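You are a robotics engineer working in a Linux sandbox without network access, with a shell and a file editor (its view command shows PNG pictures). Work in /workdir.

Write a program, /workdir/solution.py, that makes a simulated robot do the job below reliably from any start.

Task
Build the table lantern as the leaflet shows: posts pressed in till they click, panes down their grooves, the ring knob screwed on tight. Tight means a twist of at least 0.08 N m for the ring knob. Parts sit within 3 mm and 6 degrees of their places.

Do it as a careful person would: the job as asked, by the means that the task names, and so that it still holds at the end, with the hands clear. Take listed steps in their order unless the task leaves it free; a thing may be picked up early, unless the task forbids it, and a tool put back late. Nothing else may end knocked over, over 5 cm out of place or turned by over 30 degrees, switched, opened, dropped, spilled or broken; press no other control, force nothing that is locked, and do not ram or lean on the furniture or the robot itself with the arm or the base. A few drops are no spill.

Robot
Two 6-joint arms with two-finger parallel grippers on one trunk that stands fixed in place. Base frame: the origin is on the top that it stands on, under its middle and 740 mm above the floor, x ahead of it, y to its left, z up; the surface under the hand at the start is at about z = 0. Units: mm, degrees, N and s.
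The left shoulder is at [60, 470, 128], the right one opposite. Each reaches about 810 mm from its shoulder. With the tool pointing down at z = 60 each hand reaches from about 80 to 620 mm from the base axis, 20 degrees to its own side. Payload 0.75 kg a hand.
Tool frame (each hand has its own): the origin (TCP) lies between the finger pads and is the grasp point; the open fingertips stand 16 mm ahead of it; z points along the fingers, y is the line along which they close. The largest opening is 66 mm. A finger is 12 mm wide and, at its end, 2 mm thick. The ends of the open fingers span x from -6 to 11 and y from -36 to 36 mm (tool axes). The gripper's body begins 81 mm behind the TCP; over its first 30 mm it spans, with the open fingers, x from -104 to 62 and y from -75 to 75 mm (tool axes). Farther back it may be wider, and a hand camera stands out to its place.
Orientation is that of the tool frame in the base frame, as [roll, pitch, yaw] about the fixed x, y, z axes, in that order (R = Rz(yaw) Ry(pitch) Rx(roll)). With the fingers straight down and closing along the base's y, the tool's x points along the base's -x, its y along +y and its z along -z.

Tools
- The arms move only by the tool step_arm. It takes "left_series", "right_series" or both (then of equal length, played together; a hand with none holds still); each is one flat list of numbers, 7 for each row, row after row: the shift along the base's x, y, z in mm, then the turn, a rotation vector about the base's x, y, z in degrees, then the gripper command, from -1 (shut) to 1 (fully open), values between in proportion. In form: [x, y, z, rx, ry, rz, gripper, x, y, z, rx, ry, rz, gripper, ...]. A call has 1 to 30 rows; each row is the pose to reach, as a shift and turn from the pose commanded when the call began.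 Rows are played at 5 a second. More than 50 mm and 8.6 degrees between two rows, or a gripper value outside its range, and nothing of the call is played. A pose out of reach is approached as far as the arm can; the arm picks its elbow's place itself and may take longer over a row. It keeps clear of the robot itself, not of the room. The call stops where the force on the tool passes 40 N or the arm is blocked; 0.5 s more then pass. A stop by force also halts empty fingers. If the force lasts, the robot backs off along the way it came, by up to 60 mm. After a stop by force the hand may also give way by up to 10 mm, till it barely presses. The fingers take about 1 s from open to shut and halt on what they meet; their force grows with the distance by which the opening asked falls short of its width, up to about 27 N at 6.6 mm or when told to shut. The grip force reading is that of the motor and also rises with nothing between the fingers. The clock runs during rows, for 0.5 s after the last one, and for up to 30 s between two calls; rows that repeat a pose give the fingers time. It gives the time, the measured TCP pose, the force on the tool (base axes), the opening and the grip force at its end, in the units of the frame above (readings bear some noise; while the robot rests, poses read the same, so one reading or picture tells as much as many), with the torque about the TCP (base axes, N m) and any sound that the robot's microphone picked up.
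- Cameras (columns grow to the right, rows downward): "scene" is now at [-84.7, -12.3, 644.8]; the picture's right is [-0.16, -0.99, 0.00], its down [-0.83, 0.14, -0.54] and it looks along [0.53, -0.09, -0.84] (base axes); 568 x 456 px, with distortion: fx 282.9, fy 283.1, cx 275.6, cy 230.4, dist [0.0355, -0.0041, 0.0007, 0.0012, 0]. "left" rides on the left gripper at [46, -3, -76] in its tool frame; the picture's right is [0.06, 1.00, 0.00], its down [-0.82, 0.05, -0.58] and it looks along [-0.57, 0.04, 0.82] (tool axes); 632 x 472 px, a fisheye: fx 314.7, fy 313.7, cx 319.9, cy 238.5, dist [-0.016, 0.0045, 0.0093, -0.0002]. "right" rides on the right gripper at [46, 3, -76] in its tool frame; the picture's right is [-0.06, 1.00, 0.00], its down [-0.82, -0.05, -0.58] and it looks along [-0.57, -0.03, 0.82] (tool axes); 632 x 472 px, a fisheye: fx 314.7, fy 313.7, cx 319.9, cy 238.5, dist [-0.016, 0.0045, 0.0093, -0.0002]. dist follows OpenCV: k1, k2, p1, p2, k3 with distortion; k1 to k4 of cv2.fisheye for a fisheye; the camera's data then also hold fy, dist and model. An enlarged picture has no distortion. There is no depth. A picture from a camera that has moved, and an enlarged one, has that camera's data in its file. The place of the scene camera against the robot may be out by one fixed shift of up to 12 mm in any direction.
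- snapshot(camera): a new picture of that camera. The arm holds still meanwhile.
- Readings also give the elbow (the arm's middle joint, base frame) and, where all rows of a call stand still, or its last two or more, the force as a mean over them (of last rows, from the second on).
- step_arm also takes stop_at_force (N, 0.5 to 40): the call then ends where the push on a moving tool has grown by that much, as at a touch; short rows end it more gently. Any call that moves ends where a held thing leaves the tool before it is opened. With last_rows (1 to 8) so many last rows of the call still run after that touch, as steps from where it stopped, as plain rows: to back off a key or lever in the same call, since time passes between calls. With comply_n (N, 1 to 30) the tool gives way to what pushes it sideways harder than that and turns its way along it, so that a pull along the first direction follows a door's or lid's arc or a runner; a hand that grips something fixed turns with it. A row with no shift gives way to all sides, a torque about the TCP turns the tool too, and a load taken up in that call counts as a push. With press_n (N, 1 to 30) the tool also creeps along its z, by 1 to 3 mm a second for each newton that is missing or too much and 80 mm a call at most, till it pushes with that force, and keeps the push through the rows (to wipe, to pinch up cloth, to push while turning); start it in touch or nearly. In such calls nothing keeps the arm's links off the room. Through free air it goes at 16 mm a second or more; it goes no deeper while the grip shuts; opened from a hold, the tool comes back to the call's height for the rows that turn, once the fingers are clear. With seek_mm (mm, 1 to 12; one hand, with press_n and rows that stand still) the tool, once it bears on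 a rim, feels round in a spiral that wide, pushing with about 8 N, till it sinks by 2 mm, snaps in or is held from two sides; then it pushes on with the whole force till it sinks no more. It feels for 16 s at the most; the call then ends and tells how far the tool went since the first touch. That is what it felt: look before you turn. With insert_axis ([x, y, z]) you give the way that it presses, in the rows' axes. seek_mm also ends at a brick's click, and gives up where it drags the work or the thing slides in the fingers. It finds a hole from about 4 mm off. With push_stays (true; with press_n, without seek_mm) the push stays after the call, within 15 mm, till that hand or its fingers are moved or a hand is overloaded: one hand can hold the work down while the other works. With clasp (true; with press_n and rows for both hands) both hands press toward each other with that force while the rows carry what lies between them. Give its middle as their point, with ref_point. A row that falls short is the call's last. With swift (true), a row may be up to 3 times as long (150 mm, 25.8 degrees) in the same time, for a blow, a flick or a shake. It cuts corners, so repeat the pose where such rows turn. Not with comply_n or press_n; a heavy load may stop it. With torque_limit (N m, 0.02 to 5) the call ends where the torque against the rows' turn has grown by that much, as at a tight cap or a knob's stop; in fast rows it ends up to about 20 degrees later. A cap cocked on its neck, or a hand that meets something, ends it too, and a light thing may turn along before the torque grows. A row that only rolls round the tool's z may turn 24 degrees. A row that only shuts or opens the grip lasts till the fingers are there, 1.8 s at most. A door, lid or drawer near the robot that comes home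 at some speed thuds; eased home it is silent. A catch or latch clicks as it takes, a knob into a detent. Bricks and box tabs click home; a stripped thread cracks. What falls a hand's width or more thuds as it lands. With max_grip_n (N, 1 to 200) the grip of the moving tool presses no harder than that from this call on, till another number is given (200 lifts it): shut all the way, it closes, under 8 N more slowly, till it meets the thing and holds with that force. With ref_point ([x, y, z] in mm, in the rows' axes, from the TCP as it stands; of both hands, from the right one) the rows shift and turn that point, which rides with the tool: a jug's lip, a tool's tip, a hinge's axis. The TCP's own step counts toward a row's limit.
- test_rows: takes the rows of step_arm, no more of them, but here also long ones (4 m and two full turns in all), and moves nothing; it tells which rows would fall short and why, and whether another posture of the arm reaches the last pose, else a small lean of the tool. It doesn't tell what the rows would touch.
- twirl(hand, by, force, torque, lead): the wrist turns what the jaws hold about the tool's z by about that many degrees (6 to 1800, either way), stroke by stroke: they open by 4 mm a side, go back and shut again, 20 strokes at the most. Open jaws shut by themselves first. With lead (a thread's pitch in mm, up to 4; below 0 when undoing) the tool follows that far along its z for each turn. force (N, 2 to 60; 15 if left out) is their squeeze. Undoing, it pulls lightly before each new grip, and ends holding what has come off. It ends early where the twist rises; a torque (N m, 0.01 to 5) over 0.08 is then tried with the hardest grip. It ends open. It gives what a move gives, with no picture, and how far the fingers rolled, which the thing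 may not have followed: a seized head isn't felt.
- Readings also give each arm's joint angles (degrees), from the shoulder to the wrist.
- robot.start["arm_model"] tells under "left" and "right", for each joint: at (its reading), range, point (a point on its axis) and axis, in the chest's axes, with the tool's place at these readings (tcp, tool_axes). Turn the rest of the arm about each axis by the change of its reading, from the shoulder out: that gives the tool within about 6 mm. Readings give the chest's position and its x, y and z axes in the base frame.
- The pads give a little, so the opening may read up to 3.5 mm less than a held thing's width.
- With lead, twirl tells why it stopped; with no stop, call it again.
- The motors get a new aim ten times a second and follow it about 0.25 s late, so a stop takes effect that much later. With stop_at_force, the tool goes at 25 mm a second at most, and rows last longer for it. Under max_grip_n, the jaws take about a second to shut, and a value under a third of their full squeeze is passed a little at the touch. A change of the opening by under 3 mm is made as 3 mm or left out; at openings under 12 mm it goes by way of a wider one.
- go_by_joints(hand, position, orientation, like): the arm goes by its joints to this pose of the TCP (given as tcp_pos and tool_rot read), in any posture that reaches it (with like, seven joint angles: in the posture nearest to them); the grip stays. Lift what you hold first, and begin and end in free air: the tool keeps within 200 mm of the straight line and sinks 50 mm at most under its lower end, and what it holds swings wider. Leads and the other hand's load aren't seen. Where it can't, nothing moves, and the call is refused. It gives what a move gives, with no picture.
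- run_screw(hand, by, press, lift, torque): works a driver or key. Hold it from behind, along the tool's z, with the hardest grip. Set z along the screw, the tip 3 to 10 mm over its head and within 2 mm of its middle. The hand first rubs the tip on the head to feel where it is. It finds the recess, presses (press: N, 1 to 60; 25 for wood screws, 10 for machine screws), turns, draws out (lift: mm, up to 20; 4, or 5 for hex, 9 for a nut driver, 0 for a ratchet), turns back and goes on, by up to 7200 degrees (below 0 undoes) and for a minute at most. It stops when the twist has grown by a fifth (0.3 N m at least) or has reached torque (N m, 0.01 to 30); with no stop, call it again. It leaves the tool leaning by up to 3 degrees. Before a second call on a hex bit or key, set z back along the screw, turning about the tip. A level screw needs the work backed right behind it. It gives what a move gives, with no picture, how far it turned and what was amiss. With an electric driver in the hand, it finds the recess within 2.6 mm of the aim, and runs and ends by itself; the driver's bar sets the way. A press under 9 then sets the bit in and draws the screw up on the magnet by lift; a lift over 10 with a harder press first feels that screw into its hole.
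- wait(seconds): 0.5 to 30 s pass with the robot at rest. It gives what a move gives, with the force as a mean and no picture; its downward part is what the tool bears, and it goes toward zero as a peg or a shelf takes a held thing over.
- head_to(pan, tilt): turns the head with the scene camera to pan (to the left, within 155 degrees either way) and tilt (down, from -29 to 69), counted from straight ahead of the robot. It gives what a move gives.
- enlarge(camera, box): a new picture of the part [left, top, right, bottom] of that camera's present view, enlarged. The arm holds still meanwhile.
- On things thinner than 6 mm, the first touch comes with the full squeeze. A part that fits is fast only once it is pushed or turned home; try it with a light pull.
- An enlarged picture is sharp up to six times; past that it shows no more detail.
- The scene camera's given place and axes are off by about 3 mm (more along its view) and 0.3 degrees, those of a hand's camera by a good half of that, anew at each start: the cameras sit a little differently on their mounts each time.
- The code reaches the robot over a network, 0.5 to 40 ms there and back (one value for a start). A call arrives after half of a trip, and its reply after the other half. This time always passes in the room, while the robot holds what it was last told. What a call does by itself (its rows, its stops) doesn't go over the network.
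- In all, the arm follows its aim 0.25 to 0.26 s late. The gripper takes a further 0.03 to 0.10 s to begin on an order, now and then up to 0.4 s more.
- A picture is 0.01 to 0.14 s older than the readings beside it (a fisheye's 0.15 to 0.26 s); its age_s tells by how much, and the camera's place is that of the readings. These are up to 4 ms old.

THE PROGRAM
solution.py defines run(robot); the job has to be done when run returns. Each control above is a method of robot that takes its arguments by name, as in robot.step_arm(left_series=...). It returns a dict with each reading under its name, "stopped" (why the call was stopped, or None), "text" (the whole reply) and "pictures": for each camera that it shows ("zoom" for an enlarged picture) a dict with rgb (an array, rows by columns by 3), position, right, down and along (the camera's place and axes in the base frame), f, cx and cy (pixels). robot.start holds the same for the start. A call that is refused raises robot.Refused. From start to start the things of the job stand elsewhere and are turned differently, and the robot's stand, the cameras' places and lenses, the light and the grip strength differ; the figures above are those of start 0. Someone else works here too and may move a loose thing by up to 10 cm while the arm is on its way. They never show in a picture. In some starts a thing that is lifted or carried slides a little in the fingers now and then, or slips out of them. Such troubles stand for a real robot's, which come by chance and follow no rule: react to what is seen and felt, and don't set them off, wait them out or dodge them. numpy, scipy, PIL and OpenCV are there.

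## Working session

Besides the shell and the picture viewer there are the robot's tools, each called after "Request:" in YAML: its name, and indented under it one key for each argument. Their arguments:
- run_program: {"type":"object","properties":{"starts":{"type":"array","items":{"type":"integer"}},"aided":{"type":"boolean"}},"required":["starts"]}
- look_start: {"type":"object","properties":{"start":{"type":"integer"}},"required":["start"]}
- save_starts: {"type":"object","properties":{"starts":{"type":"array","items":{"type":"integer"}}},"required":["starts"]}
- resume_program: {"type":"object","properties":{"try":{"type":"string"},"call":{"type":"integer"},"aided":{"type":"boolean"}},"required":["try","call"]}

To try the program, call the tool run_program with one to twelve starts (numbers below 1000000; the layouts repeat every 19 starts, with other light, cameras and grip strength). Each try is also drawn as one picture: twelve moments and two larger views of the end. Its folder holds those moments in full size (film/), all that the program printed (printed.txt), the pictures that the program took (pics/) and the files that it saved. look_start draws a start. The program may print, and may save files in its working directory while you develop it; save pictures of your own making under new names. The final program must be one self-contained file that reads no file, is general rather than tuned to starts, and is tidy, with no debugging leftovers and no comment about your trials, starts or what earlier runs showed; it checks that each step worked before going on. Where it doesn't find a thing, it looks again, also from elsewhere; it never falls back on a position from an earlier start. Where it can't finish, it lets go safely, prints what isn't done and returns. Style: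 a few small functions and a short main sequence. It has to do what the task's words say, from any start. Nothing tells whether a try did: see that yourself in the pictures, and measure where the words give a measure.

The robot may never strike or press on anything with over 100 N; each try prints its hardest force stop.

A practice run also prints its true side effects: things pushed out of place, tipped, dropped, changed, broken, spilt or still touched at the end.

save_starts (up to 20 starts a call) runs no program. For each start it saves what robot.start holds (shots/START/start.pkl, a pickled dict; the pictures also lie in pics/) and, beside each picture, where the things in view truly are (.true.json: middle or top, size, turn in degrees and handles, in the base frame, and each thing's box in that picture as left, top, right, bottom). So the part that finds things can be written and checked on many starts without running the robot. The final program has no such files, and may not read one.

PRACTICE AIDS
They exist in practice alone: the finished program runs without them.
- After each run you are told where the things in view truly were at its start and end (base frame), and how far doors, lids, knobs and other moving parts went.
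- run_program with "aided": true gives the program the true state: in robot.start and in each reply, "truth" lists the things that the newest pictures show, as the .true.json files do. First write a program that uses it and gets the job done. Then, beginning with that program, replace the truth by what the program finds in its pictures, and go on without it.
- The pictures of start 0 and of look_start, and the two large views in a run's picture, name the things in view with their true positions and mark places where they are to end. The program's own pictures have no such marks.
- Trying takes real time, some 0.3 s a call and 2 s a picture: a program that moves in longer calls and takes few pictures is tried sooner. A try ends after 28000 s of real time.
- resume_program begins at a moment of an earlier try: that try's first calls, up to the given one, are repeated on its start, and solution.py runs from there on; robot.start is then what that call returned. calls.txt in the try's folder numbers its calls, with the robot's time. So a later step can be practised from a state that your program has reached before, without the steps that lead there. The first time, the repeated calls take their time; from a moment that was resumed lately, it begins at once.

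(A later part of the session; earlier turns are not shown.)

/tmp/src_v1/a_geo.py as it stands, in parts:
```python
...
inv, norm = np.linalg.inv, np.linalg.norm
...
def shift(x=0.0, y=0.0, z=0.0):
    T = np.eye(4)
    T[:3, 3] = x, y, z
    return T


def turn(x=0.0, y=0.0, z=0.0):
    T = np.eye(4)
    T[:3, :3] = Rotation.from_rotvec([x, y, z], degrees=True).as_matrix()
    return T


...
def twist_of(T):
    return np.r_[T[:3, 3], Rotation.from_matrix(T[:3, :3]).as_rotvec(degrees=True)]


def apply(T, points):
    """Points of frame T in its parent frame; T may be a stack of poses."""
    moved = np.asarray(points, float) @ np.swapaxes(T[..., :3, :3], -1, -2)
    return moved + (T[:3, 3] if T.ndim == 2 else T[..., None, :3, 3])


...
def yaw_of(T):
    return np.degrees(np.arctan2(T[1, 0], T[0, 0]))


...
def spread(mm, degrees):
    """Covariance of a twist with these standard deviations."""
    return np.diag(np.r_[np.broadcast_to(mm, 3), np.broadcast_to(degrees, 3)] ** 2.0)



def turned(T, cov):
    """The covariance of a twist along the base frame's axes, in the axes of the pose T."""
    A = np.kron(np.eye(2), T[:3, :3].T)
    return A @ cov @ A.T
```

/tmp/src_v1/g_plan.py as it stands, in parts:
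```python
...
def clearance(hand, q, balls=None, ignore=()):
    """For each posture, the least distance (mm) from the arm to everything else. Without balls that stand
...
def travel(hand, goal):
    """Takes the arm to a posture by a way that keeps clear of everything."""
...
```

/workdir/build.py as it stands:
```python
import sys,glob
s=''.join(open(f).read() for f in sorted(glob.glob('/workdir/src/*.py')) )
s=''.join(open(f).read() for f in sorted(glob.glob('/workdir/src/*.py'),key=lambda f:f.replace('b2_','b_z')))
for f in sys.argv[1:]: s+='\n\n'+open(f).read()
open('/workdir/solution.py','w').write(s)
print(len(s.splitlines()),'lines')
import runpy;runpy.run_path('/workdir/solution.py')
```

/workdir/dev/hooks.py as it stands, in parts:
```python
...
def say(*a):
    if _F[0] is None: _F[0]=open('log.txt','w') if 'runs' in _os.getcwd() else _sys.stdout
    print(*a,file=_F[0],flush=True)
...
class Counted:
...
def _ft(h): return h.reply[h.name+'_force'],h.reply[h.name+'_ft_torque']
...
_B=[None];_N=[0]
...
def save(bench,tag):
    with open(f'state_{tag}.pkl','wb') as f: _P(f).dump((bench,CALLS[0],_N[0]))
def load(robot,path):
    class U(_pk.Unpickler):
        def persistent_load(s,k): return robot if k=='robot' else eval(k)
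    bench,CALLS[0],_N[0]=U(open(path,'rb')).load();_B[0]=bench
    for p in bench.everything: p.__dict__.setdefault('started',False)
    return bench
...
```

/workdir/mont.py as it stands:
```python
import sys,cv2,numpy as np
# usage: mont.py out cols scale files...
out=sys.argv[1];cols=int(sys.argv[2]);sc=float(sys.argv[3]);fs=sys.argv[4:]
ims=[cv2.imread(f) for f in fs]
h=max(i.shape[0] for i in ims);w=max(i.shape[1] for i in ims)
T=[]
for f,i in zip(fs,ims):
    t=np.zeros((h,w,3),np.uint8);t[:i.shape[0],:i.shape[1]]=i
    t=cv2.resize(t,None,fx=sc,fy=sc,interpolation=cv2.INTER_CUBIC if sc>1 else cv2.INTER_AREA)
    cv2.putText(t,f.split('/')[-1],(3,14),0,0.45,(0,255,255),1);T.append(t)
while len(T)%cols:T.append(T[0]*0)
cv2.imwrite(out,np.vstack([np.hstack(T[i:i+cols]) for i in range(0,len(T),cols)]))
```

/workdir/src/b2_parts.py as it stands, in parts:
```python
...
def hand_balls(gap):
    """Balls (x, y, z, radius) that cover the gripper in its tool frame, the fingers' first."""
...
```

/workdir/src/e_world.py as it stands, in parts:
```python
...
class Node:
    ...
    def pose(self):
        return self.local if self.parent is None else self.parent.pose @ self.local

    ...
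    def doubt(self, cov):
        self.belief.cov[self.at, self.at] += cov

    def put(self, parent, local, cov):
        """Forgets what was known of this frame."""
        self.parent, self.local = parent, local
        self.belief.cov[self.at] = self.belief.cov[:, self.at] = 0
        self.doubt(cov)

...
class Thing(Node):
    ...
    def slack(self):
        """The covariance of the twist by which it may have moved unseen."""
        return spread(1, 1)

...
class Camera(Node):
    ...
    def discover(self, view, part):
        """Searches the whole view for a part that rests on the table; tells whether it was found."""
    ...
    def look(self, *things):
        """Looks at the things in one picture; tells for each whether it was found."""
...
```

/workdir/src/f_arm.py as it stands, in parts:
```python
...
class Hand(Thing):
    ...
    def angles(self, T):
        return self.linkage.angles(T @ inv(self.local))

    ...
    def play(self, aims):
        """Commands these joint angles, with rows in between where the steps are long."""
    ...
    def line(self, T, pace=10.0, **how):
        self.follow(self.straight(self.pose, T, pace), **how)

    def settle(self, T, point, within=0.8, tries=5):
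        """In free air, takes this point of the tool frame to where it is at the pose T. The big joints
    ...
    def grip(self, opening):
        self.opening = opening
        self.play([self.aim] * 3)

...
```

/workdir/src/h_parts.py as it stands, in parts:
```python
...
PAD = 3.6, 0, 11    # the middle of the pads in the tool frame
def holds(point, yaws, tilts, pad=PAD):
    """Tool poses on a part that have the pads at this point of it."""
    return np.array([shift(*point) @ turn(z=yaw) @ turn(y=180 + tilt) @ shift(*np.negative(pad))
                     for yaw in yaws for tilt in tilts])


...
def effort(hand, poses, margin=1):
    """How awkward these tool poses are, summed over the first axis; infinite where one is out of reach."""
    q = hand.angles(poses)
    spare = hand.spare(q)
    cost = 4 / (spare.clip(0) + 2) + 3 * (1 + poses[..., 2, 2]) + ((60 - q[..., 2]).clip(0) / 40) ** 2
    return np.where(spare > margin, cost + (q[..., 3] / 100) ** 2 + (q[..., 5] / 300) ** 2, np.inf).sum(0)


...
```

```bash
cd /workdir && cat runs/033_start1/log.txt | cut -c1-220; python3 mont.py /tmp/m.png 3 0.6 runs/033_start1/{a,b,c}0_left.jpg
```

```text
  [000 c355] left>pane 0.87 n391 d[ 1.2  2.5 -2.3  0.1 -2.6  0.1] chi3 sd[0.8 0.9 0.4 0.3 0.6 0.3]
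True [302.8 477.3   1.5  69.6  68.8  68.9] [359.8 476.8   1.5] [([364.0, 476.0, 2.0], 89.0, 90), ([310.0, 255.0, 13.0], -97.0, 0)]
  [001 c356] left>pane 0.78 n719 d[-0.6  1.1 -0.3  0.1  0.  -0.1] chi1 sd[0.4 0.6 0.1 0.3 0.2 0.2]
board [308.3 256.1  -0.   -0.   -0.  -97.1]
F [320.7 355.4  -0.1  -0.   -0.  -97.1]
C in F [-124.9   23.5    0.2   -0.     0.   -83.5]
[inf 0.6 0.6 inf]
  [002 c358] left>pane 0.75 n585 d[-0.1  2.4  2.8 -0.1 -0.  -0. ] chi6 sd[0.3 0.5 0.2 0.3 0.2 0.3]
pressed [ 0.6 -2.1  1.8  0.5 -0.1  0. ] ([0.8, 0.6, 13.2], [0.07, -0.23, 0.01])
a0 [([364.0, 476.0, 1.0], 89.0, 90), ([310.0, 255.0, 13.0], -97.0, 0)]
dragged [ 2.9  5.1  1.  -0.5  0.2 -0.2] ([3.5, 3.5, 11.2], [-0.09, 0.05, -0.02])
b0 [([334.0, 430.0, 1.0], 117.0, 90), ([310.0, 255.0, 13.0], -97.0, 0)]
c0 [([331.0, 422.0, 2.0], 117.0, 90), ([310.0, 255.0, 13.0], -97.0, 0)]
  [003 c367] left>pane 0.24/0.24 n361 d[-3.8  0.4  5.5 -0.   4.8 -0. ] chi1 sd[ 8.2  1.2  8.2  0.3 10.   0.3] NO
  [004 c367] left>pane board 0.69/0.69 n628 d[ 1.1 -0.8 -1.1 -0.1 -0.3 -0. ] chi4 sd[0.6 0.3 0.6 0.3 0.2 0.2]
F [320.8 355.2  -0.2  -0.1  -0.  -97.2]
C in F [-62.7   0.1   0.2   0.    0.1  -0.1]
calls 367
```

View /tmp/m.png

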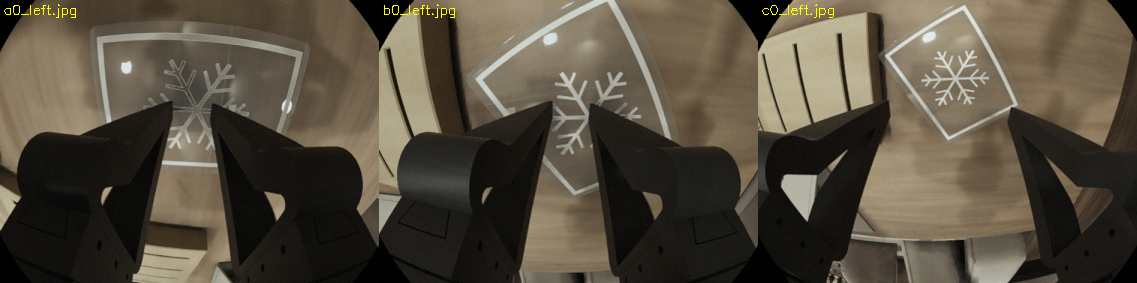

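```bash
cd /workdir && cat > dev/x10.py <<'EOF'
def tr(robot,name):
    return [(t['centre'],t['yaw'],t['tilt']) for t in robot.truth or [] if name in t['name'] and (t['centre'][1]>380 or 'board' in t['name'])]
def snap(robot,tag,cams=('left',)):
    for c in cams: cv2.imwrite(f'{tag}_{c}.jpg',robot.snapshot(camera=c)['pictures'][c]['rgb'][:,:,::-1])
    say(tag,tr(robot,'pane'),_ft(_B[0].left),_B[0].left.gap)
def run(robot):
  robot=Counted(robot)
  try:
    import glob
    b=load(robot,glob.glob('/workdir/runs/030_start1/state_x_*')[0]);hand=b.left;part=[p for p in b.panes if p.pose[2,3]>1000][0]
    view=hand.camera.view(np.array([*itertools.product((220,480),(350,600),(0,))]))
    say(hand.camera.discover(view,part),twist_of(part.pose),apply(part.pose,[0,0,57]),tr(robot,'pane'))
    hand.camera.look(part);board=b.pane_board;say('board',twist_of(board.pose))
    F=max([board.pose@turn(z=a)@shift(-100) for a in (0,180)],key=lambda T:T[1,3]);say('F',twist_of(F))
    def centre():
        mid=apply(part.pose,[0,0,57]);C=shift(mid[0],mid[1])@turn(z=yaw_of(part.pose))
        return min([C,C@turn(z=180)],key=lambda T:abs(yaw_of(inv(F)@T)))
    C=centre();say('C in F',twist_of(inv(F)@C));goal=F@shift(-45.5-8)@turn(z=yaw_of(inv(F)@C))
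    H=holds((0,0,3),(0,180,90,270),(0,),(3.65,0,15.7))
    cost=effort(hand,np.array([C@H,goal@H]));say(cost);h=H[cost.argmin()]
    hand.opening=20;travel(hand,hand.angles(shift(z=40)@C@h));hand.camera.look(part)
    hand.line(shift(z=1)@C@h,5);lean=hand.lean(8,PAD);hand.bias=hand.bias+lean;hand.play([hand.aim+lean]*3)
    hand.line(goal@h,5,free=False,hold=3);say('dragged',twist_of(inv(goal@h)@hand.pose),_ft(hand));snap(robot,f'b')
    hand.bias=hand.bias-lean;hand.play([hand.aim-lean]*2);hand.line(shift(z=10)@hand.pose);hand.opening=66;hand.line(shift(z=60)@hand.pose);snap(robot,f'c')
    part.put(None,goal@inv(C)@part.pose,turned(part.pose,spread([8,8,.2],[.1,.1,10])));hand.camera.look(part,board)
    say('C in F',twist_of(inv(F)@centre()))
    save(b,'y_c%d'%CALLS[0]);say('calls',CALLS[0])
    scoop_test(robot,b,part)
  except Exception: say(_tb.format_exc())
def scoop_test(robot,b,part):
    hand=b.left;board=b.pane_board;L=91;gap=40
    F=max([board.pose@turn(z=a)@shift(-100) for a in (0,180)],key=lambda T:T[1,3])
    F=F@shift(y=apply(inv(F)@part.pose,[0,0,57])[1])
    def tool(r,th,al,s,dz=0): return F@shift(z=dz)@turn(y=th)@shift(-r)@turn(y=-th-al)@turn(z=-90*s)@turn(y=180)@shift(-3.65,s*gap/2,-15.7)
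    cost=[effort(hand,np.array([[tool(L+20,0,10,s)],[tool(L-20,45,45,s)]]))[0] for s in (1,-1)];say(cost);s=(1,-1)[np.argmin(cost)]
    hand.opening=gap
    for name,al0,N in (('v1',48,22),('v2',10,18)):
        travel(hand,hand.angles(tool(L+24,0,al0,s,40)));hand.camera.look(part)
        hand.line(tool(L+24,0,al0,s),5,free=False);tip=(3.65,-s*gap/2,15.7)
        lean=hand.lean(N,tip);hand.bias=hand.bias+lean;hand.play([hand.aim+lean]*3);snap(robot,name+'a')
        hand.line(tool(L-8,0,al0,s),3,free=False,hold=3);say(apply(inv(F)@hand.pose,tip));snap(robot,name+'b')
        hand.bias=hand.bias-lean
        if name=='v1':
            hand.play([hand.aim-lean]*2);hand.line(tool(L-10,12,al0,s),3,free=False);say(apply(inv(F)@hand.pose,tip));snap(robot,name+'c')
            hand.line(tool(L-20,30,al0,s),3,free=False);say(apply(inv(F)@hand.pose,tip));snap(robot,name+'d')
            hand.line(tool(L-10,12,al0,s),3,free=False);hand.line(tool(L+10,0,al0,s,1),3,free=False);hand.line(tool(L+24,0,al0,s,40))
            hand.camera.look(board,part);F=max([board.pose@turn(z=a)@shift(-100) for a in (0,180)],key=lambda T:T[1,3]);F=F@shift(y=apply(inv(F)@part.pose,[0,0,57])[1])
        else:
            hand.line(tool(L-12,12,al0,s),3,free=False);say(apply(inv(F)@hand.pose,tip));snap(robot,name+'c')
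            hand.line(tool(L-16,25,45,s),3,free=False);say(apply(inv(F)@hand.pose,tip));snap(robot,name+'d')
            hand.line(tool(L-30,45,45,s),3,free=False);say(apply(inv(F)@hand.pose,tip));snap(robot,name+'e')
EOF
python3 build.py dev/hooks.py dev/x10.py
```

```text
1797 lines
```

Request:
resume_program:
  try: "030_start1"
  call: 354
  aided: true

```text
start 1: the program ran to its end; ended at 755 s after 43 calls; force stops 0; side effects: none; picture: runs/034_start1/film.png
truly, at the start (base frame, mm): cast lantern base middle [218.0, 14.0, 17.0], turned -43.0 degrees; snowflake pane middle [320.0, 331.0, 64.0], turned -7.0 degrees; snowflake pane middle [314.0, 282.0, 64.0], turned -7.0 degrees; snowflake pane middle [307.0, 232.0, 64.0], turned -7.0 degrees; snowflake pane middle [301.0, 183.0, 64.0], turned -7.0 degrees; beeswax candle middle [422.0, -267.0, 35.0], turned 101.0 degrees; top frame middle [245.0, -374.0, 6.0], turned 4.0 degrees; lantern roof middle [253.0, -183.0, 38.0], turned -93.0 degrees; corner post middle [165.0, 371.0, 76.0], turned -113.0 degrees; corner post middle [146.0, 325.0, 76.0], turned -113.0 degrees; corner post middle [127.0, 279.0, 76.0], turned -113.0 degrees; corner post middle [107.0, 233.0, 76.0], turned -113.0 degrees; ring knob middle [107.0, -148.0, 8.0], turned 148.0 degrees; pane board middle [310.0, 255.0, 13.0], turned -97.0 degrees; lantern leaflet middle [520.0, 34.0, 133.0], turned -86.0 degrees; post board middle [136.0, 302.0, 11.0], turned -113.0 degrees
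truly, at the end (base frame, mm): cast lantern base middle [251.0, 48.0, 17.0], turned -11.0 degrees; snowflake pane middle [202.0, 58.0, 81.0], turned -101.0 degrees; snowflake pane middle [242.0, 0.0, 81.0], turned -11.0 degrees; snowflake pane middle [335.0, 394.0, 2.0], turned 82.0 degrees; snowflake pane middle [300.0, 179.0, 64.0], turned -8.0 degrees; beeswax candle middle [251.0, 48.0, 59.0], turned 179.0 degrees; top frame middle [245.0, -374.0, 6.0], turned 4.0 degrees; lantern roof middle [253.0, -183.0, 38.0], turned -93.0 degrees; corner post middle [310.0, 88.0, 79.0], turned -101.0 degrees; corner post middle [193.0, 9.0, 79.0], turned -101.0 degrees; corner post middle [291.0, -10.0, 79.0], turned -101.0 degrees; corner post middle [211.0, 107.0, 79.0], turned -101.0 degrees; ring knob middle [107.0, -148.0, 8.0], turned 148.0 degrees; pane board middle [310.0, 250.0, 13.0], turned -98.0 degrees; post board middle [136.0, 303.0, 11.0], turned -113.0 degrees; lantern leaflet middle [520.0, 34.0, 133.0], turned -86.0 degrees
```

```bash
cd /workdir && cat runs/034_start1/log.txt | cut -c1-220; python3 mont.py /tmp/m.png 4 0.6 runs/034_start1/v1{b,c,d}_left.jpg runs/034_start1/v2{a,b,c,d,e}_left.jpg
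```

```text
  [000 c355] left>pane 0.87 n391 d[ 1.2  2.5 -2.3  0.1 -2.6  0.1] chi3 sd[0.8 0.9 0.4 0.3 0.6 0.3]
True [302.8 477.3   1.5  69.6  68.8  68.9] [359.8 476.8   1.5] [([364.0, 476.0, 2.0], 89.0, 90), ([310.0, 255.0, 13.0], -97.0, 0)]
  [001 c356] left>pane 0.78 n720 d[-0.6  1.1 -0.3  0.1  0.  -0.1] chi2 sd[0.4 0.6 0.1 0.3 0.2 0.2]
board [308.3 256.1  -0.   -0.   -0.  -97.1]
F [320.7 355.4  -0.1  -0.   -0.  -97.1]
C in F [-124.9   23.5    0.2    0.     0.1    6.6]
[0.7 0.7 0.5 inf]
  [002 c358] left>pane 0.78 n567 d[0.9 2.4 1.3 0.2 0.  0.1] chi5 sd[0.2 0.4 0.1 0.3 0.2 0.3]
dragged [ 1.5  3.4  0.9 -0.3  0.5  0.1] ([2.3, 1.6, 4.4], [-0.02, -0.01, -0.04])
b [([333.0, 412.0, 1.0], 89.0, 90), ([310.0, 255.0, 13.0], -97.0, 0)] ([2.3, 1.6, 4.4], [-0.02, -0.01, -0.04]) 19.8
c [([333.0, 411.0, 2.0], 89.0, 90), ([310.0, 255.0, 13.0], -97.0, 0)] ([0.4, 0.4, -1.8], [0.0, -0.01, -0.03]) 65.9
  [003 c367] left>pane 0.88 n375 d[ 3.7  1.9  1.5  0.1 -0.2  0. ] chi3 sd[0.5 0.8 0.3 0.3 0.5 0.3]
  [004 c367] left>pane board 0.70/0.69 n721 d[ 0.6 -0.6 -1.3 -0.  -0.1 -0. ] chi4 sd[0.5 0.3 0.4 0.3 0.2 0.2]
C in F [-57.2   2.5   0.2   0.    0.1   6.4]
calls 367
[np.float64(2.2076865302712214), np.float64(1.6649059042053058)]
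  [005 c369] left>pane 0.82 n659 d[-1.2  2.  -0.5  0.  -0.1 -0.2] chi2 sd[0.4 0.5 0.1 0.3 0.3 0.2]
v1a [([333.0, 411.0, 2.0], 89.0, 90), ([310.0, 255.0, 13.0], -97.0, 0)] ([-0.8, 3.7, 26.6], [0.18, 0.07, -0.06]) 37.4
[-113.7   -0.6    0.2]
v1b [([333.0, 411.0, 2.0], 89.0, 90), ([310.0, 255.0, 13.0], -97.0, 0)] ([-3.6, 24.4, 27.0], [0.65, 0.35, -0.21]) 39.2
[-80.    1.1  17.7]
v1c [([335.0, 394.0, 2.0], 82.0, 90), ([310.0, 250.0, 13.0], -98.0, 0)] ([0.0, 0.3, -2.1], [0.05, -0.06, -0.04]) 39.8
[-61.8  -0.3  36.4]
v1d [([335.0, 394.0, 2.0], 82.0, 90), ([310.0, 250.0, 13.0], -98.0, 0)] ([1.8, 0.4, -1.6], [0.04, -0.03, -0.02]) 39.8
  [006 c383] left>pane board 0.82 n741 d[ 4.6 -1.  -0.4 -0.1 -0.  -0.3] chi12 sd[0.9 0.4 0.4 0.2 0.2 0.2]
  [007 c383] left>pane 0.10/0.87 n597 d[-8.9  0.5  2.3 -0.  -6.5 -0.1] chi3 sd[0.6 0.5 0.2 0.2 0.3 0.2]
  [008 c385] left>pane 0.79 n612 d[ 0.5  1.9  0.4 -0.  -0.1 -0.1] chi3 sd[0.3 0.5 0.1 0.3 0.2 0.3]
v2a [([335.0, 394.0, 2.0], 82.0, 90), ([310.0, 250.0, 13.0], -98.0, 0)] ([0.9, 0.6, 23.3], [0.44, 0.01, -0.1]) 39.4
[-102.9   -2.8   -0.7]
v2b [([335.0, 394.0, 2.0], 82.0, 90), ([310.0, 250.0, 13.0], -98.0, 0)] ([1.5, 13.2, 16.5], [0.6, 0.03, -0.01]) 41.6
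[-77.3  -0.5  17.2]
v2c [([335.0, 394.0, 2.0], 82.0, 90), ([310.0, 250.0, 13.0], -98.0, 0)] ([-0.4, 0.6, -1.3], [0.03, -0.01, 0.01]) 39.8
[-69.1  -0.8  31.7]
v2d [([335.0, 394.0, 2.0], 82.0, 90), ([310.0, 250.0, 13.0], -98.0, 0)] ([-1.4, -0.7, 0.6], [0.03, 0.03, 0.02]) 39.8
[-43.1  -1.1  43.1]
v2e [([335.0, 394.0, 2.0], 82.0, 90), ([310.0, 250.0, 13.0], -98.0, 0)] ([2.5, 0.9, -0.5], [0.0, 0.01, -0.07]) 39.8
```

View /tmp/m.png

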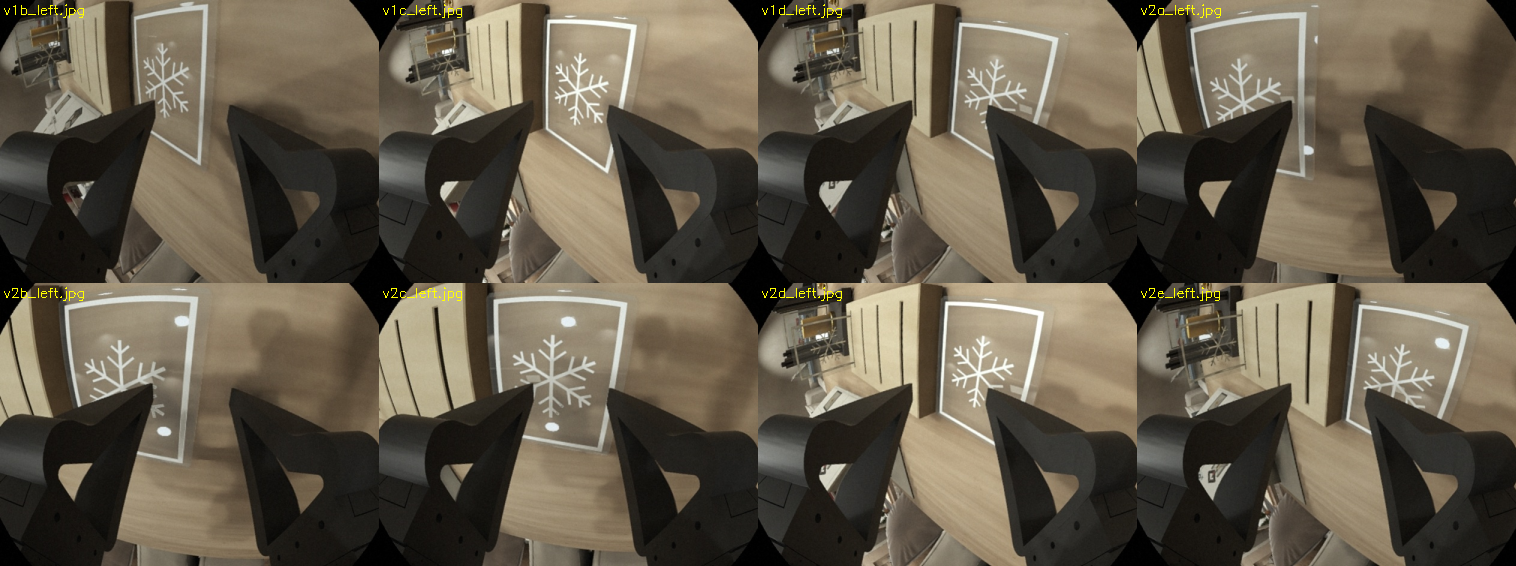

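```bash
cd /workdir && cat > dev/x11.py <<'EOF'
def tr(robot,name):
    return [(t['centre'],t['yaw'],t['tilt']) for t in robot.truth or [] if name in t['name'] and (t['centre'][1]>345 or 'board' in t['name'])]
def snap(robot,tag,cams=('left',)):
    for c in cams: cv2.imwrite(f'{tag}_{c}.jpg',robot.snapshot(camera=c)['pictures'][c]['rgb'][:,:,::-1])
    say(tag,tr(robot,'pane'),_ft(_B[0].left),_B[0].left.gap)
def run(robot):
  robot=Counted(robot)
  try:
    import glob
    b=load(robot,glob.glob('/workdir/runs/034_start1/state_y_*')[0]);part=[p for p in b.panes if p.parent is None][0]
    scoop_test(robot,b,part)
  except Exception: say(_tb.format_exc())
def scoop_test(robot,b,part):
    hand=b.left;board=b.pane_board;L=91;gap=40;s=-1
    def tool(r,th,al,dz=0): return F@shift(z=dz)@turn(y=th)@shift(-r)@turn(y=-th-al)@turn(z=-90*s)@turn(y=180)@shift(-3.65,s*gap/2,-15.7)
    hand.opening=gap;tip=(3.65,-s*gap/2,15.7)
    def go(tag,*a,pace=2,**k):
        hand.line(tool(*a,**k),pace,free=False,hold=2);say(apply(inv(F)@hand.pose,tip));snap(robot,name+tag)
    for name,al0,N in (('v2',10,18),('v3',10,0),('v1',48,20)):
        F=max([board.pose@turn(z=a)@shift(-100) for a in (0,180)],key=lambda T:T[1,3])
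        F=F@shift(y=apply(inv(F)@part.pose,[0,0,57])[1]);r0=-apply(inv(F)@part.pose,[0,0,57])[0]+45.5+8
        travel(hand,hand.angles(tool(r0,0,al0,40)));hand.camera.look(part,board)
        hand.line(tool(r0,0,al0,6),5);hand.settle(tool(r0,0,al0,6),tip)
        go('a',r0,0,al0,-.5)
        go('b',L-7,0,al0,-.5)
        lean=hand.lean(N,tip);hand.play([hand.aim+k*lean for k in (.3,.6,1,1,1)]);say(apply(inv(F)@hand.pose,tip));snap(robot,name+'p')
        hand.play([hand.aim-k*lean for k in (.3,.6,1,1)]);say(apply(inv(F)@hand.pose,tip));snap(robot,name+'q')
        go('c',L-10,12,al0)
        go('d',L-14,25,45,pace=4)
        go('e',L-30,45,45,pace=4)
        go('f',L-10,12,45,pace=4)
        hand.line(tool(L+20,0,45,2),3,free=False);hand.line(tool(L+24,0,45,40))
        hand.camera.look(board,part)
EOF
python3 build.py dev/hooks.py dev/x11.py
```

```text
1779 lines
```

Request:
resume_program:
  try: "034_start1"
  call: 367
  aided: true

```text
start 1: the program ran to its end; ended at 806 s after 71 calls; force stops 0; side effects: none; picture: runs/035_start1/film.png
truly, at the start (base frame, mm): cast lantern base middle [218.0, 14.0, 17.0], turned -43.0 degrees; snowflake pane middle [320.0, 331.0, 64.0], turned -7.0 degrees; snowflake pane middle [314.0, 282.0, 64.0], turned -7.0 degrees; snowflake pane middle [307.0, 232.0, 64.0], turned -7.0 degrees; snowflake pane middle [301.0, 183.0, 64.0], turned -7.0 degrees; beeswax candle middle [422.0, -267.0, 35.0], turned 101.0 degrees; top frame middle [245.0, -374.0, 6.0], turned 4.0 degrees; lantern roof middle [253.0, -183.0, 38.0], turned -93.0 degrees; corner post middle [165.0, 371.0, 76.0], turned -113.0 degrees; corner post middle [146.0, 325.0, 76.0], turned -113.0 degrees; corner post middle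 [127.0, 279.0, 76.0], turned -113.0 degrees; corner post middle [107.0, 233.0, 76.0], turned -113.0 degrees; ring knob middle [107.0, -148.0, 8.0], turned 148.0 degrees; pane board middle [310.0, 255.0, 13.0], turned -97.0 degrees; lantern leaflet middle [520.0, 34.0, 133.0], turned -86.0 degrees; post board middle [136.0, 302.0, 11.0], turned -113.0 degrees
truly, at the end (base frame, mm): cast lantern base middle [251.0, 48.0, 17.0], turned -11.0 degrees; snowflake pane middle [202.0, 58.0, 81.0], turned -101.0 degrees; snowflake pane middle [242.0, 0.0, 81.0], turned -11.0 degrees; snowflake pane middle [332.0, 389.0, 2.0], turned 83.0 degrees; snowflake pane middle [299.0, 174.0, 64.0], turned -7.0 degrees; beeswax candle middle [251.0, 48.0, 59.0], turned 179.0 degrees; top frame middle [245.0, -374.0, 6.0], turned 4.0 degrees; lantern roof middle [253.0, -183.0, 38.0], turned -93.0 degrees; corner post middle [310.0, 88.0, 79.0], turned -101.0 degrees; corner post middle [193.0, 9.0, 79.0], turned -101.0 degrees; corner post middle [291.0, -10.0, 79.0], turned -101.0 degrees; corner post middle [211.0, 107.0, 79.0], turned -101.0 degrees; ring knob middle [107.0, -148.0, 8.0], turned 148.0 degrees; pane board middle [309.0, 245.0, 13.0], turned -97.0 degrees; post board middle [136.0, 303.0, 11.0], turned -113.0 degrees
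```

```bash
cd /workdir && cat runs/035_start1/log.txt | cut -c1-220; python3 mont.py /tmp/m.png 4 0.6 runs/035_start1/v2{b,q,c,d}_left.jpg runs/035_start1/v1{b,q,c,d}_left.jpg
```

```text
  [000 c369] left>pane 0.87 n486 d[-0.2  1.5 -0.   0.1 -0.  -0.2] chi2 sd[0.4 0.6 0.2 0.3 0.3 0.3]
  [001 c369] left>pane board 0.67/0.67 n818 d[-0.4 -0.  -0.7 -0.2  0.  -0. ] chi2 sd[0.5 0.3 0.3 0.3 0.1 0.2]
[-111.3    0.6   -0. ]
v2a [([333.0, 411.0, 2.0], 89.0, 90), ([310.0, 255.0, 13.0], -97.0, 0)] ([0.3, -0.3, 1.0], [0.0, 0.03, 0.05]) 39.8
[-88.7   1.2   0.8]
v2b [([333.0, 398.0, 2.0], 83.0, 90), ([310.0, 254.0, 13.0], -97.0, 0)] ([2.0, 2.7, -1.2], [0.05, 0.0, -0.05]) 40.3
[-88.5  -0.1  -0.2]
v2p [([332.0, 397.0, 2.0], 83.0, 90), ([310.0, 253.0, 13.0], -97.0, 0)] ([5.4, 2.5, 11.0], [0.21, -0.02, -0.13]) 40.2
[-87.9  -1.   -0.2]
v2q [([332.0, 397.0, 2.0], 83.0, 90), ([310.0, 253.0, 13.0], -97.0, 0)] ([1.7, 2.0, 0.0], [0.03, 0.0, -0.04]) 40.2
[-84.5   0.9  17.6]
v2c [([332.0, 394.0, 10.0], 83.0, 90), ([309.0, 251.0, 13.0], -97.0, 0)] ([0.2, 3.9, -1.5], [0.01, -0.04, -0.04]) 40.3
[-72.4   1.1  32.9]
v2d [([333.0, 395.0, 2.0], 83.0, 90), ([309.0, 251.0, 13.0], -97.0, 0)] ([-1.4, -0.2, 1.1], [0.04, 0.04, 0.04]) 39.8
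[-44.5   0.1  43.6]
v2e [([333.0, 395.0, 2.0], 83.0, 90), ([309.0, 251.0, 13.0], -97.0, 0)] ([1.8, 1.7, -0.5], [0.0, 0.0, -0.04]) 39.8
[-80.9  -0.1  17.2]
v2f [([333.0, 395.0, 2.0], 83.0, 90), ([309.0, 251.0, 13.0], -97.0, 0)] ([-1.7, -0.8, -0.2], [0.01, -0.02, 0.05]) 39.8
  [002 c389] left>pane board 0.79 n739 d[ 4.2 -0.8  1.6 -0.2 -0.1 -0.1] chi6 sd[1.1 0.4 0.5 0.3 0.2 0.2]
  [003 c389] left>pane 0.11/0.87 n597 d[-7.5  0.6  0.9 -0.1 -6.2 -0.1] chi3 sd[0.6 0.5 0.2 0.3 0.3 0.2]
  [004 c391] left>pane 0.86 n481 d[ 0.3  1.7 -0.2  0.1 -0.1 -0.1] chi2 sd[0.3 0.6 0.2 0.3 0.3 0.3]
  [005 c391] left>pane board 0.69/0.69 n827 d[ 2.3 -0.2 -0.7 -0.2  0.2  0.1] chi12 sd[0.6 0.3 0.4 0.2 0.1 0.2]
[-95.7  -0.3  -1. ]
v3a [([333.0, 395.0, 2.0], 83.0, 90), ([309.0, 251.0, 13.0], -97.0, 0)] ([0.2, -0.7, 2.6], [0.05, 0.04, 0.0]) 39.8
[-87.4  -0.3  -0.2]
v3b [([333.0, 394.0, 2.0], 83.0, 90), ([309.0, 250.0, 13.0], -97.0, 0)] ([1.8, 2.3, -0.6], [0.05, 0.04, -0.01]) 40.2
[-87.4  -0.3  -0.2]
v3p [([333.0, 394.0, 2.0], 83.0, 90), ([309.0, 250.0, 13.0], -97.0, 0)] ([2.0, 2.8, -1.7], [0.08, 0.04, 0.0]) 40.3
[-87.3  -0.3  -0.2]
v3q [([333.0, 394.0, 2.0], 83.0, 90), ([309.0, 250.0, 13.0], -97.0, 0)] ([2.4, 1.9, -1.6], [0.06, 0.01, -0.02]) 40.3
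[-82.3   0.5  18.4]
v3c [([333.0, 389.0, 11.0], 82.0, 90), ([309.0, 247.0, 13.0], -97.0, 0)] ([-0.6, 3.0, -0.6], [0.04, -0.02, -0.04]) 40.3
[-70.7   0.3  33.4]
v3d [([333.0, 390.0, 2.0], 83.0, 90), ([309.0, 246.0, 13.0], -97.0, 0)] ([-2.5, -0.7, -0.9], [0.04, -0.01, 0.02]) 39.8
[-43.6  -0.2  43.2]
v3e [([333.0, 390.0, 2.0], 83.0, 90), ([309.0, 246.0, 13.0], -97.0, 0)] ([1.0, -0.2, -0.4], [0.0, -0.03, -0.05]) 39.8
[-79.3   0.7  16.9]
v3f [([333.0, 390.0, 2.0], 83.0, 90), ([309.0, 246.0, 13.0], -97.0, 0)] ([-0.9, -1.0, 1.0], [0.0, 0.04, 0.03]) 39.8
  [006 c411] left>pane board 0.77 n791 d[ 5.6 -0.9  0.2 -0.2  0.  -0.1] chi15 sd[1.1 0.4 0.4 0.3 0.2 0.2]
  [007 c411] left>pane 0.86 n612 d[-2.4 -0.7  0.  -0.1  0.  -0.2] chi7 sd[0.5 0.5 0.2 0.2 0.2 0.2]
  [008 c413] left>pane 0.85 n588 d[-0.5 -0.5  0.5  0.   0.  -0.2] chi2 sd[0.4 0.5 0.1 0.2 0.2 0.2]
  [009 c413] left>pane board 0.74/0.73 n777 d[ 0.7 -0.1 -0.9  0.1 -0.3  0. ] chi9 sd[0.6 0.3 0.3 0.2 0.1 0.2]
[-98.    0.    0.9]
v1a [([333.0, 390.0, 2.0], 83.0, 90), ([309.0, 246.0, 13.0], -97.0, 0)] ([-4.2, 2.0, 5.1], [0.07, 0.12, 0.02]) 39.7
[-87.3   0.7   1.1]
v1b [([333.0, 390.0, 2.0], 82.0, 90), ([309.0, 246.0, 13.0], -98.0, 0)] ([1.8, 3.7, 2.0], [0.08, 0.07, -0.06]) 39.8
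[-86.8   0.1   0. ]
v1p [([332.0, 389.0, 2.0], 83.0, 90), ([309.0, 245.0, 13.0], -97.0, 0)] ([1.4, 3.9, 19.6], [0.13, 0.13, -0.06]) 38.1
[-86.   -0.6   1. ]
v1q [([332.0, 389.0, 2.0], 83.0, 90), ([309.0, 245.0, 13.0], -97.0, 0)] ([0.2, 3.2, 4.1], [0.12, -0.02, 0.03]) 39.7
[-79.6   0.1  18. ]
v1c [([332.0, 389.0, 2.0], 83.0, 90), ([309.0, 245.0, 13.0], -97.0, 0)] ([0.5, -0.3, -1.7], [0.01, -0.08, 0.01]) 39.8
[-68.2  -1.4  32.2]
v1d [([332.0, 389.0, 2.0], 83.0, 90), ([309.0, 245.0, 13.0], -97.0, 0)] ([1.6, 1.0, -0.4], [-0.06, 0.03, -0.01]) 39.8
[-42.3  -1.1  42.8]
v1e [([332.0, 389.0, 2.0], 83.0, 90), ([309.0, 245.0, 13.0], -97.0, 0)] ([1.5, 1.5, -1.6], [0.02, 0.02, -0.02]) 39.8
[-78.   -0.3  17.8]
v1f [([332.0, 389.0, 2.0], 83.0, 90), ([309.0, 245.0, 13.0], -97.0, 0)] ([-2.1, -1.4, 1.0], [-0.01, 0.05, 0.07]) 39.8
  [010 c438] left>pane board 0.81 n782 d[ 4.9 -0.4  0.1 -0.1  0.   0.1] chi15 sd[0.9 0.3 0.4 0.2 0.1 0.2]
  [011 c438] left>pane 0.86 n618 d[-1.5 -0.4 -0.1 -0.  -0.  -0.2] chi4 sd[0.5 0.5 0.1 0.2 0.2 0.2]
```

View /tmp/m.png

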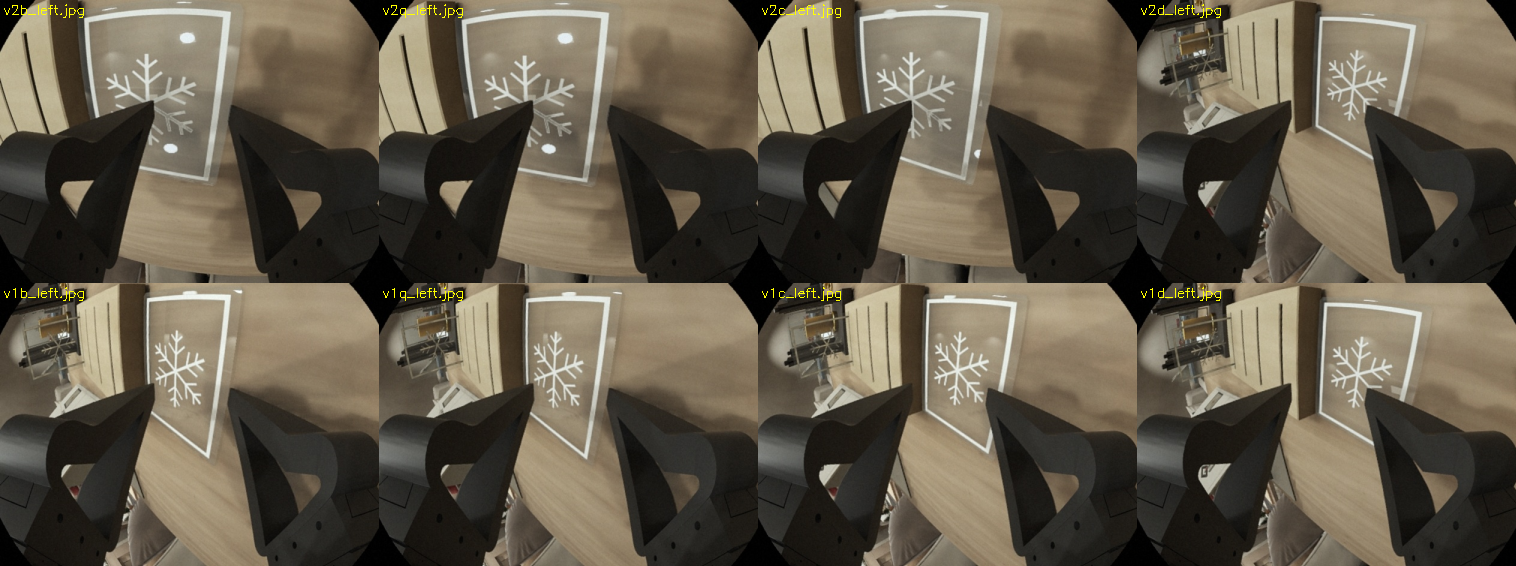

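```bash
cd /workdir && cat > dev/x12.py <<'EOF'
def tr(robot,name):
    return [(t['centre'],t['yaw'],t['tilt']) for t in robot.truth or [] if name in t['name'] and (t['centre'][1]>360)]
def snap(robot,tag,cams=('left',)):
    for c in cams: cv2.imwrite(f'{tag}_{c}.jpg',robot.snapshot(camera=c)['pictures'][c]['rgb'][:,:,::-1])
    say(tag,tr(robot,'pane'),_ft(_B[0].left),_B[0].left.gap,_B[0].left.reply['left_grip_force'])
def run(robot):
  robot=Counted(robot)
  try:
    import glob
    b=load(robot,glob.glob('/workdir/runs/030_start1/state_x_*')[0]);hand=b.left;part=[p for p in b.panes if p.pose[2,3]>1000][0]
    view=hand.camera.view(np.array([*itertools.product((220,480),(350,600),(0,))]))
    say(hand.camera.discover(view,part),twist_of(part.pose),apply(part.pose,[0,0,57]),tr(robot,'pane'))
    hand.camera.look(part)
    for name,Ls,N in (('s',(91,),12),('l',(114,),12)):
        def far(a,L):
            mid=apply(part.pose,[0,0,57]);return shift(mid[0],mid[1])@turn(z=yaw_of(part.pose)+a)@shift(L/2)
        def tool(F,L,s,th,al=2,r=0,gap=66): return F@turn(y=th)@shift(-L-r,0,1)@turn(y=-al)@turn(z=-90*s)@turn(y=180)@shift(-3.65,s*gap/2,-15.7)
        opts=[(a,L,s) for a,L in ((0,91),(180,91),(90,114),(270,114)) for s in (1,-1) if L in Ls]
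        P=np.array([[tool(far(a,L),L,s,th) for a,L,s in opts] for th in (0,25,50)])
        cost=effort(hand,P);cost=cost+1e3*(clearance(hand,hand.angles(shift(z=5)@P),hand_balls(66),[part]).min(0)<1);say(opts,cost)
        a,L,s=opts[np.nanargmin(cost)];hand.opening=66
        travel(hand,hand.angles(shift(z=50)@tool(far(a,L),L,s,0,r=4)));hand.camera.look(part)
        T=shift(z=6)@tool(far(a,L),L,s,0,r=4);hand.line(T);hand.camera.look(part);F=far(a,L);T=tool(F,L,s,0,r=4)
        thumb=lambda:(3.65,-s*hand.gap/2,15.7);top=lambda:(3.65,s*hand.gap/2,15.7)
        def rep(tag): say('  thumb',apply(inv(F)@hand.pose,thumb()),'top',apply(inv(F)@hand.pose,top()));snap(robot,name+tag)
        hand.settle(shift(z=6)@T,thumb());hand.line(T,2,free=False);rep('a')
        lean=hand.lean(N,top());hand.bias=hand.bias+lean;hand.play([hand.aim+k*lean for k in (.3,.6,1,1)]);rep('b')
        hand.grip(57);rep('c');g=hand.gap
        for th in (5,12,25,40,55):
            hand.line(shift(z=0)@tool(F,L,s,th,r=-th/10-1,gap=g),2,free=False,hold=2);rep(f'd{th}')
        for th in (40,25,12,0): hand.line(tool(F,L,s,th,r=-5,gap=g),4,free=False)
        hand.bias=hand.bias-lean;hand.play([hand.aim-lean]*2);hand.grip(66);hand.line(shift(z=70)@hand.pose);part.doubt(part.slack());hand.camera.look(part)
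  except Exception: say(_tb.format_exc())
EOF
python3 build.py dev/hooks.py dev/x12.py
```

```text
1779 lines
```

Request:
resume_program:
  try: "030_start1"
  call: 354
  aided: true

```text
start 1: the program ran to its end; ended at 791 s after 59 calls; force stops 0; side effects: none; picture: runs/036_start1/film.png
truly, at the start (base frame, mm): cast lantern base middle [218.0, 14.0, 17.0], turned -43.0 degrees; snowflake pane middle [320.0, 331.0, 64.0], turned -7.0 degrees; snowflake pane middle [314.0, 282.0, 64.0], turned -7.0 degrees; snowflake pane middle [307.0, 232.0, 64.0], turned -7.0 degrees; snowflake pane middle [301.0, 183.0, 64.0], turned -7.0 degrees; beeswax candle middle [422.0, -267.0, 35.0], turned 101.0 degrees; top frame middle [245.0, -374.0, 6.0], turned 4.0 degrees; lantern roof middle [253.0, -183.0, 38.0], turned -93.0 degrees; corner post middle [165.0, 371.0, 76.0], turned -113.0 degrees; corner post middle [146.0, 325.0, 76.0], turned -113.0 degrees; corner post middle [127.0, 279.0, 76.0], turned -113.0 degrees; corner post middle [107.0, 233.0, 76.0], turned -113.0 degrees; ring knob middle [107.0, -148.0, 8.0], turned 148.0 degrees; pane board middle [310.0, 255.0, 13.0], turned -97.0 degrees; lantern leaflet middle [520.0, 34.0, 133.0], turned -86.0 degrees; post board middle [136.0, 302.0, 11.0], turned -113.0 degrees
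truly, at the end (base frame, mm): cast lantern base middle [251.0, 48.0, 17.0], turned -11.0 degrees; snowflake pane middle [202.0, 58.0, 81.0], turned -101.0 degrees; snowflake pane middle [242.0, 0.0, 81.0], turned -11.0 degrees; snowflake pane middle [364.0, 474.0, 2.0], turned 88.0 degrees; snowflake pane middle [301.0, 183.0, 64.0], turned -7.0 degrees; beeswax candle middle [251.0, 48.0, 59.0], turned 179.0 degrees; top frame middle [245.0, -374.0, 6.0], turned 4.0 degrees; lantern roof middle [253.0, -183.0, 38.0], turned -93.0 degrees; corner post middle [310.0, 88.0, 79.0], turned -101.0 degrees; corner post middle [193.0, 9.0, 79.0], turned -101.0 degrees; corner post middle [291.0, -10.0, 79.0], turned -101.0 degrees; corner post middle [211.0, 107.0, 79.0], turned -101.0 degrees; ring knob middle [107.0, -148.0, 8.0], turned 148.0 degrees; pane board middle [310.0, 255.0, 13.0], turned -97.0 degrees; post board middle [136.0, 303.0, 11.0], turned -113.0 degrees
```

```bash
cd /workdir && cat runs/036_start1/log.txt | cut -c1-220; python3 mont.py /tmp/m.png 4 0.6 runs/036_start1/s{c,d5,d12,d40}_left.jpg runs/036_start1/l{c,d5,d12,d40}_left.jpg
```

```text
  [000 c355] left>pane 0.87 n391 d[ 1.2  2.5 -2.3  0.1 -2.6  0.1] chi3 sd[0.8 0.9 0.4 0.3 0.6 0.3]
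True [302.8 477.3   1.5  69.6  68.8  68.9] [359.8 476.8   1.5] [([364.0, 476.0, 2.0], 89.0, 90)]
  [001 c356] left>pane 0.78 n719 d[-0.6  1.1 -0.3  0.1  0.  -0.1] chi2 sd[0.4 0.6 0.1 0.3 0.2 0.2]
[(0, 91, 1), (0, 91, -1), (180, 91, 1), (180, 91, -1)] [2.1 inf inf 2.1]
  [002 c358] left>pane 0.78 n706 d[1.  2.4 1.3 0.2 0.  0.1] chi5 sd[0.2 0.5 0.1 0.3 0.2 0.3]
  [003 c360] left>pane 0.76 n652 d[ 0.2  0.6  0.1  0.2  0.  -0. ] chi1 sd[0.2 0.4 0.1 0.3 0.2 0.3]
  thumb [-94.8   1.1   0.8] top [-28.9   1.1   3. ]
sa [([364.0, 476.0, 2.0], 89.0, 90)] ([-0.4, 0.1, 1.8], [-0.01, 0.02, 0.02]) 65.9 0.0
  thumb [-95.    1.7  -1.1] top [-29.2   1.6   1. ]
sb [([364.0, 476.0, 1.0], 89.0, 90)] ([0.8, 0.0, 11.5], [0.37, 0.0, -0.04]) 65.9 0.1
  thumb [-92.2   2.1  -1.3] top [-32.    1.8   0.9]
sc [([364.0, 475.0, 1.0], 89.0, 90)] ([0.7, 0.0, 14.4], [0.39, 0.0, -0.03]) 60.2 11.1
  thumb [-88.9   1.3   7.2] top [-31.1   1.3   4.3]
sd5 [([364.0, 478.0, 5.0], 89.0, 90)] ([1.6, -1.4, 2.0], [0.17, 0.03, 0.02]) 57.9 3.3
  thumb [-85.    5.6  14.3] top [-29.1   6.    4.5]
sd12 [([364.0, 479.0, 2.0], 89.0, 90)] ([-0.5, 0.1, -1.1], [-0.02, -0.02, 0.0]) 56.8 0.1
  thumb [-77.6   5.8  30.6] top [-25.5   6.4   8.1]
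sd25 [([364.0, 480.0, 2.0], 89.0, 90)] ([-1.7, -0.2, 0.9], [0.04, 0.02, 0.03]) 56.8 0.0
  thumb [-64.4   3.4  48.2] top [-19.9   4.1  12.9]
sd40 [([363.0, 480.0, 2.0], 89.0, 90)] ([-0.1, 0.6, 0.7], [0.0, 0.05, 0.02]) 56.8 0.1
  thumb [-48.4   3.5  62.2] top [-14.8   4.8  16.5]
sd55 [([363.0, 480.0, 2.0], 89.0, 90)] ([-0.4, -1.7, 0.2], [0.04, 0.01, 0.02]) 56.8 0.1
  [004 c384] left>pane 0.85 n652 d[-0.4  2.9  5.5  0.2 -0.9  0. ] chi5 sd[0.3 0.6 0.2 0.3 0.3 0.3]
[(90, 114, 1), (90, 114, -1), (270, 114, 1), (270, 114, -1)] [inf inf 2.2 2.2]
  [005 c386] left>pane 0.81 n671 d[-1.5  0.7 -1.1  0.2 -0.1 -0.1] chi2 sd[0.2 0.5 0.2 0.3 0.2 0.3]
  [006 c388] left>pane 0.78 n603 d[ 0.1  0.1 -0.   0.3  0.  -0.1] chi1 sd[0.2 0.5 0.2 0.3 0.2 0.3]
  thumb [-117.8    1.2    0.6] top [-52.1   1.6   3. ]
la [([370.0, 474.0, 2.0], 88.0, 90)] ([0.1, -1.4, 0.7], [0.0, 0.01, 0.04]) 65.8 0.1
  thumb [-118.6    1.3   -0.9] top [-52.7   1.7   1.4]
lb [([370.0, 474.0, 1.0], 88.0, 90)] ([1.1, 0.2, 16.6], [-0.06, -0.67, -0.03]) 65.9 0.8
  thumb [-115.5    1.3   -0.6] top [-55.4   1.7   1.5]
lc [([367.0, 474.0, 1.0], 88.0, 90)] ([0.9, 0.1, 15.9], [-0.03, -0.62, -0.04]) 60.2 9.9
  thumb [-115.7    0.9    6.4] top [-58.4   1.2   2.2]
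ld5 [([364.0, 474.0, 1.0], 88.0, 90)] ([-0.8, 1.3, 2.9], [-0.01, -0.16, -0.01]) 57.4 0.5
  thumb [-116.6   -0.2   17.2] top [-60.6  -0.3   5.1]
ld12 [([363.0, 474.0, 2.0], 88.0, 90)] ([-1.9, 0.2, 0.4], [0.04, -0.02, -0.03]) 57.3 0.0
  thumb [-105.6   -0.7   40.4] top [-53.7  -0.9  16.2]
ld25 [([363.0, 474.0, 2.0], 88.0, 90)] ([-1.0, 0.1, -0.3], [-0.01, -0.09, -0.04]) 57.3 0.1
  thumb [-87.6   0.   63. ] top [-43.5  -0.1  26.3]
ld40 [([363.0, 474.0, 2.0], 88.0, 90)] ([-2.7, 0.8, 0.9], [-0.02, -0.05, -0.01]) 57.3 0.1
  thumb [-63.8   0.2  80.8] top [-31.    0.1  33.8]
ld55 [([363.0, 474.0, 2.0], 88.0, 90)] ([-2.5, 0.6, 0.2], [-0.05, -0.03, -0.02]) 57.3 0.1
  [007 c413] left>pane 0.87 n601 d[-0.3  2.7 -6.2  0.1  0.   0. ] chi5 sd[0.3 0.6 0.2 0.3 0.3 0.3]
```

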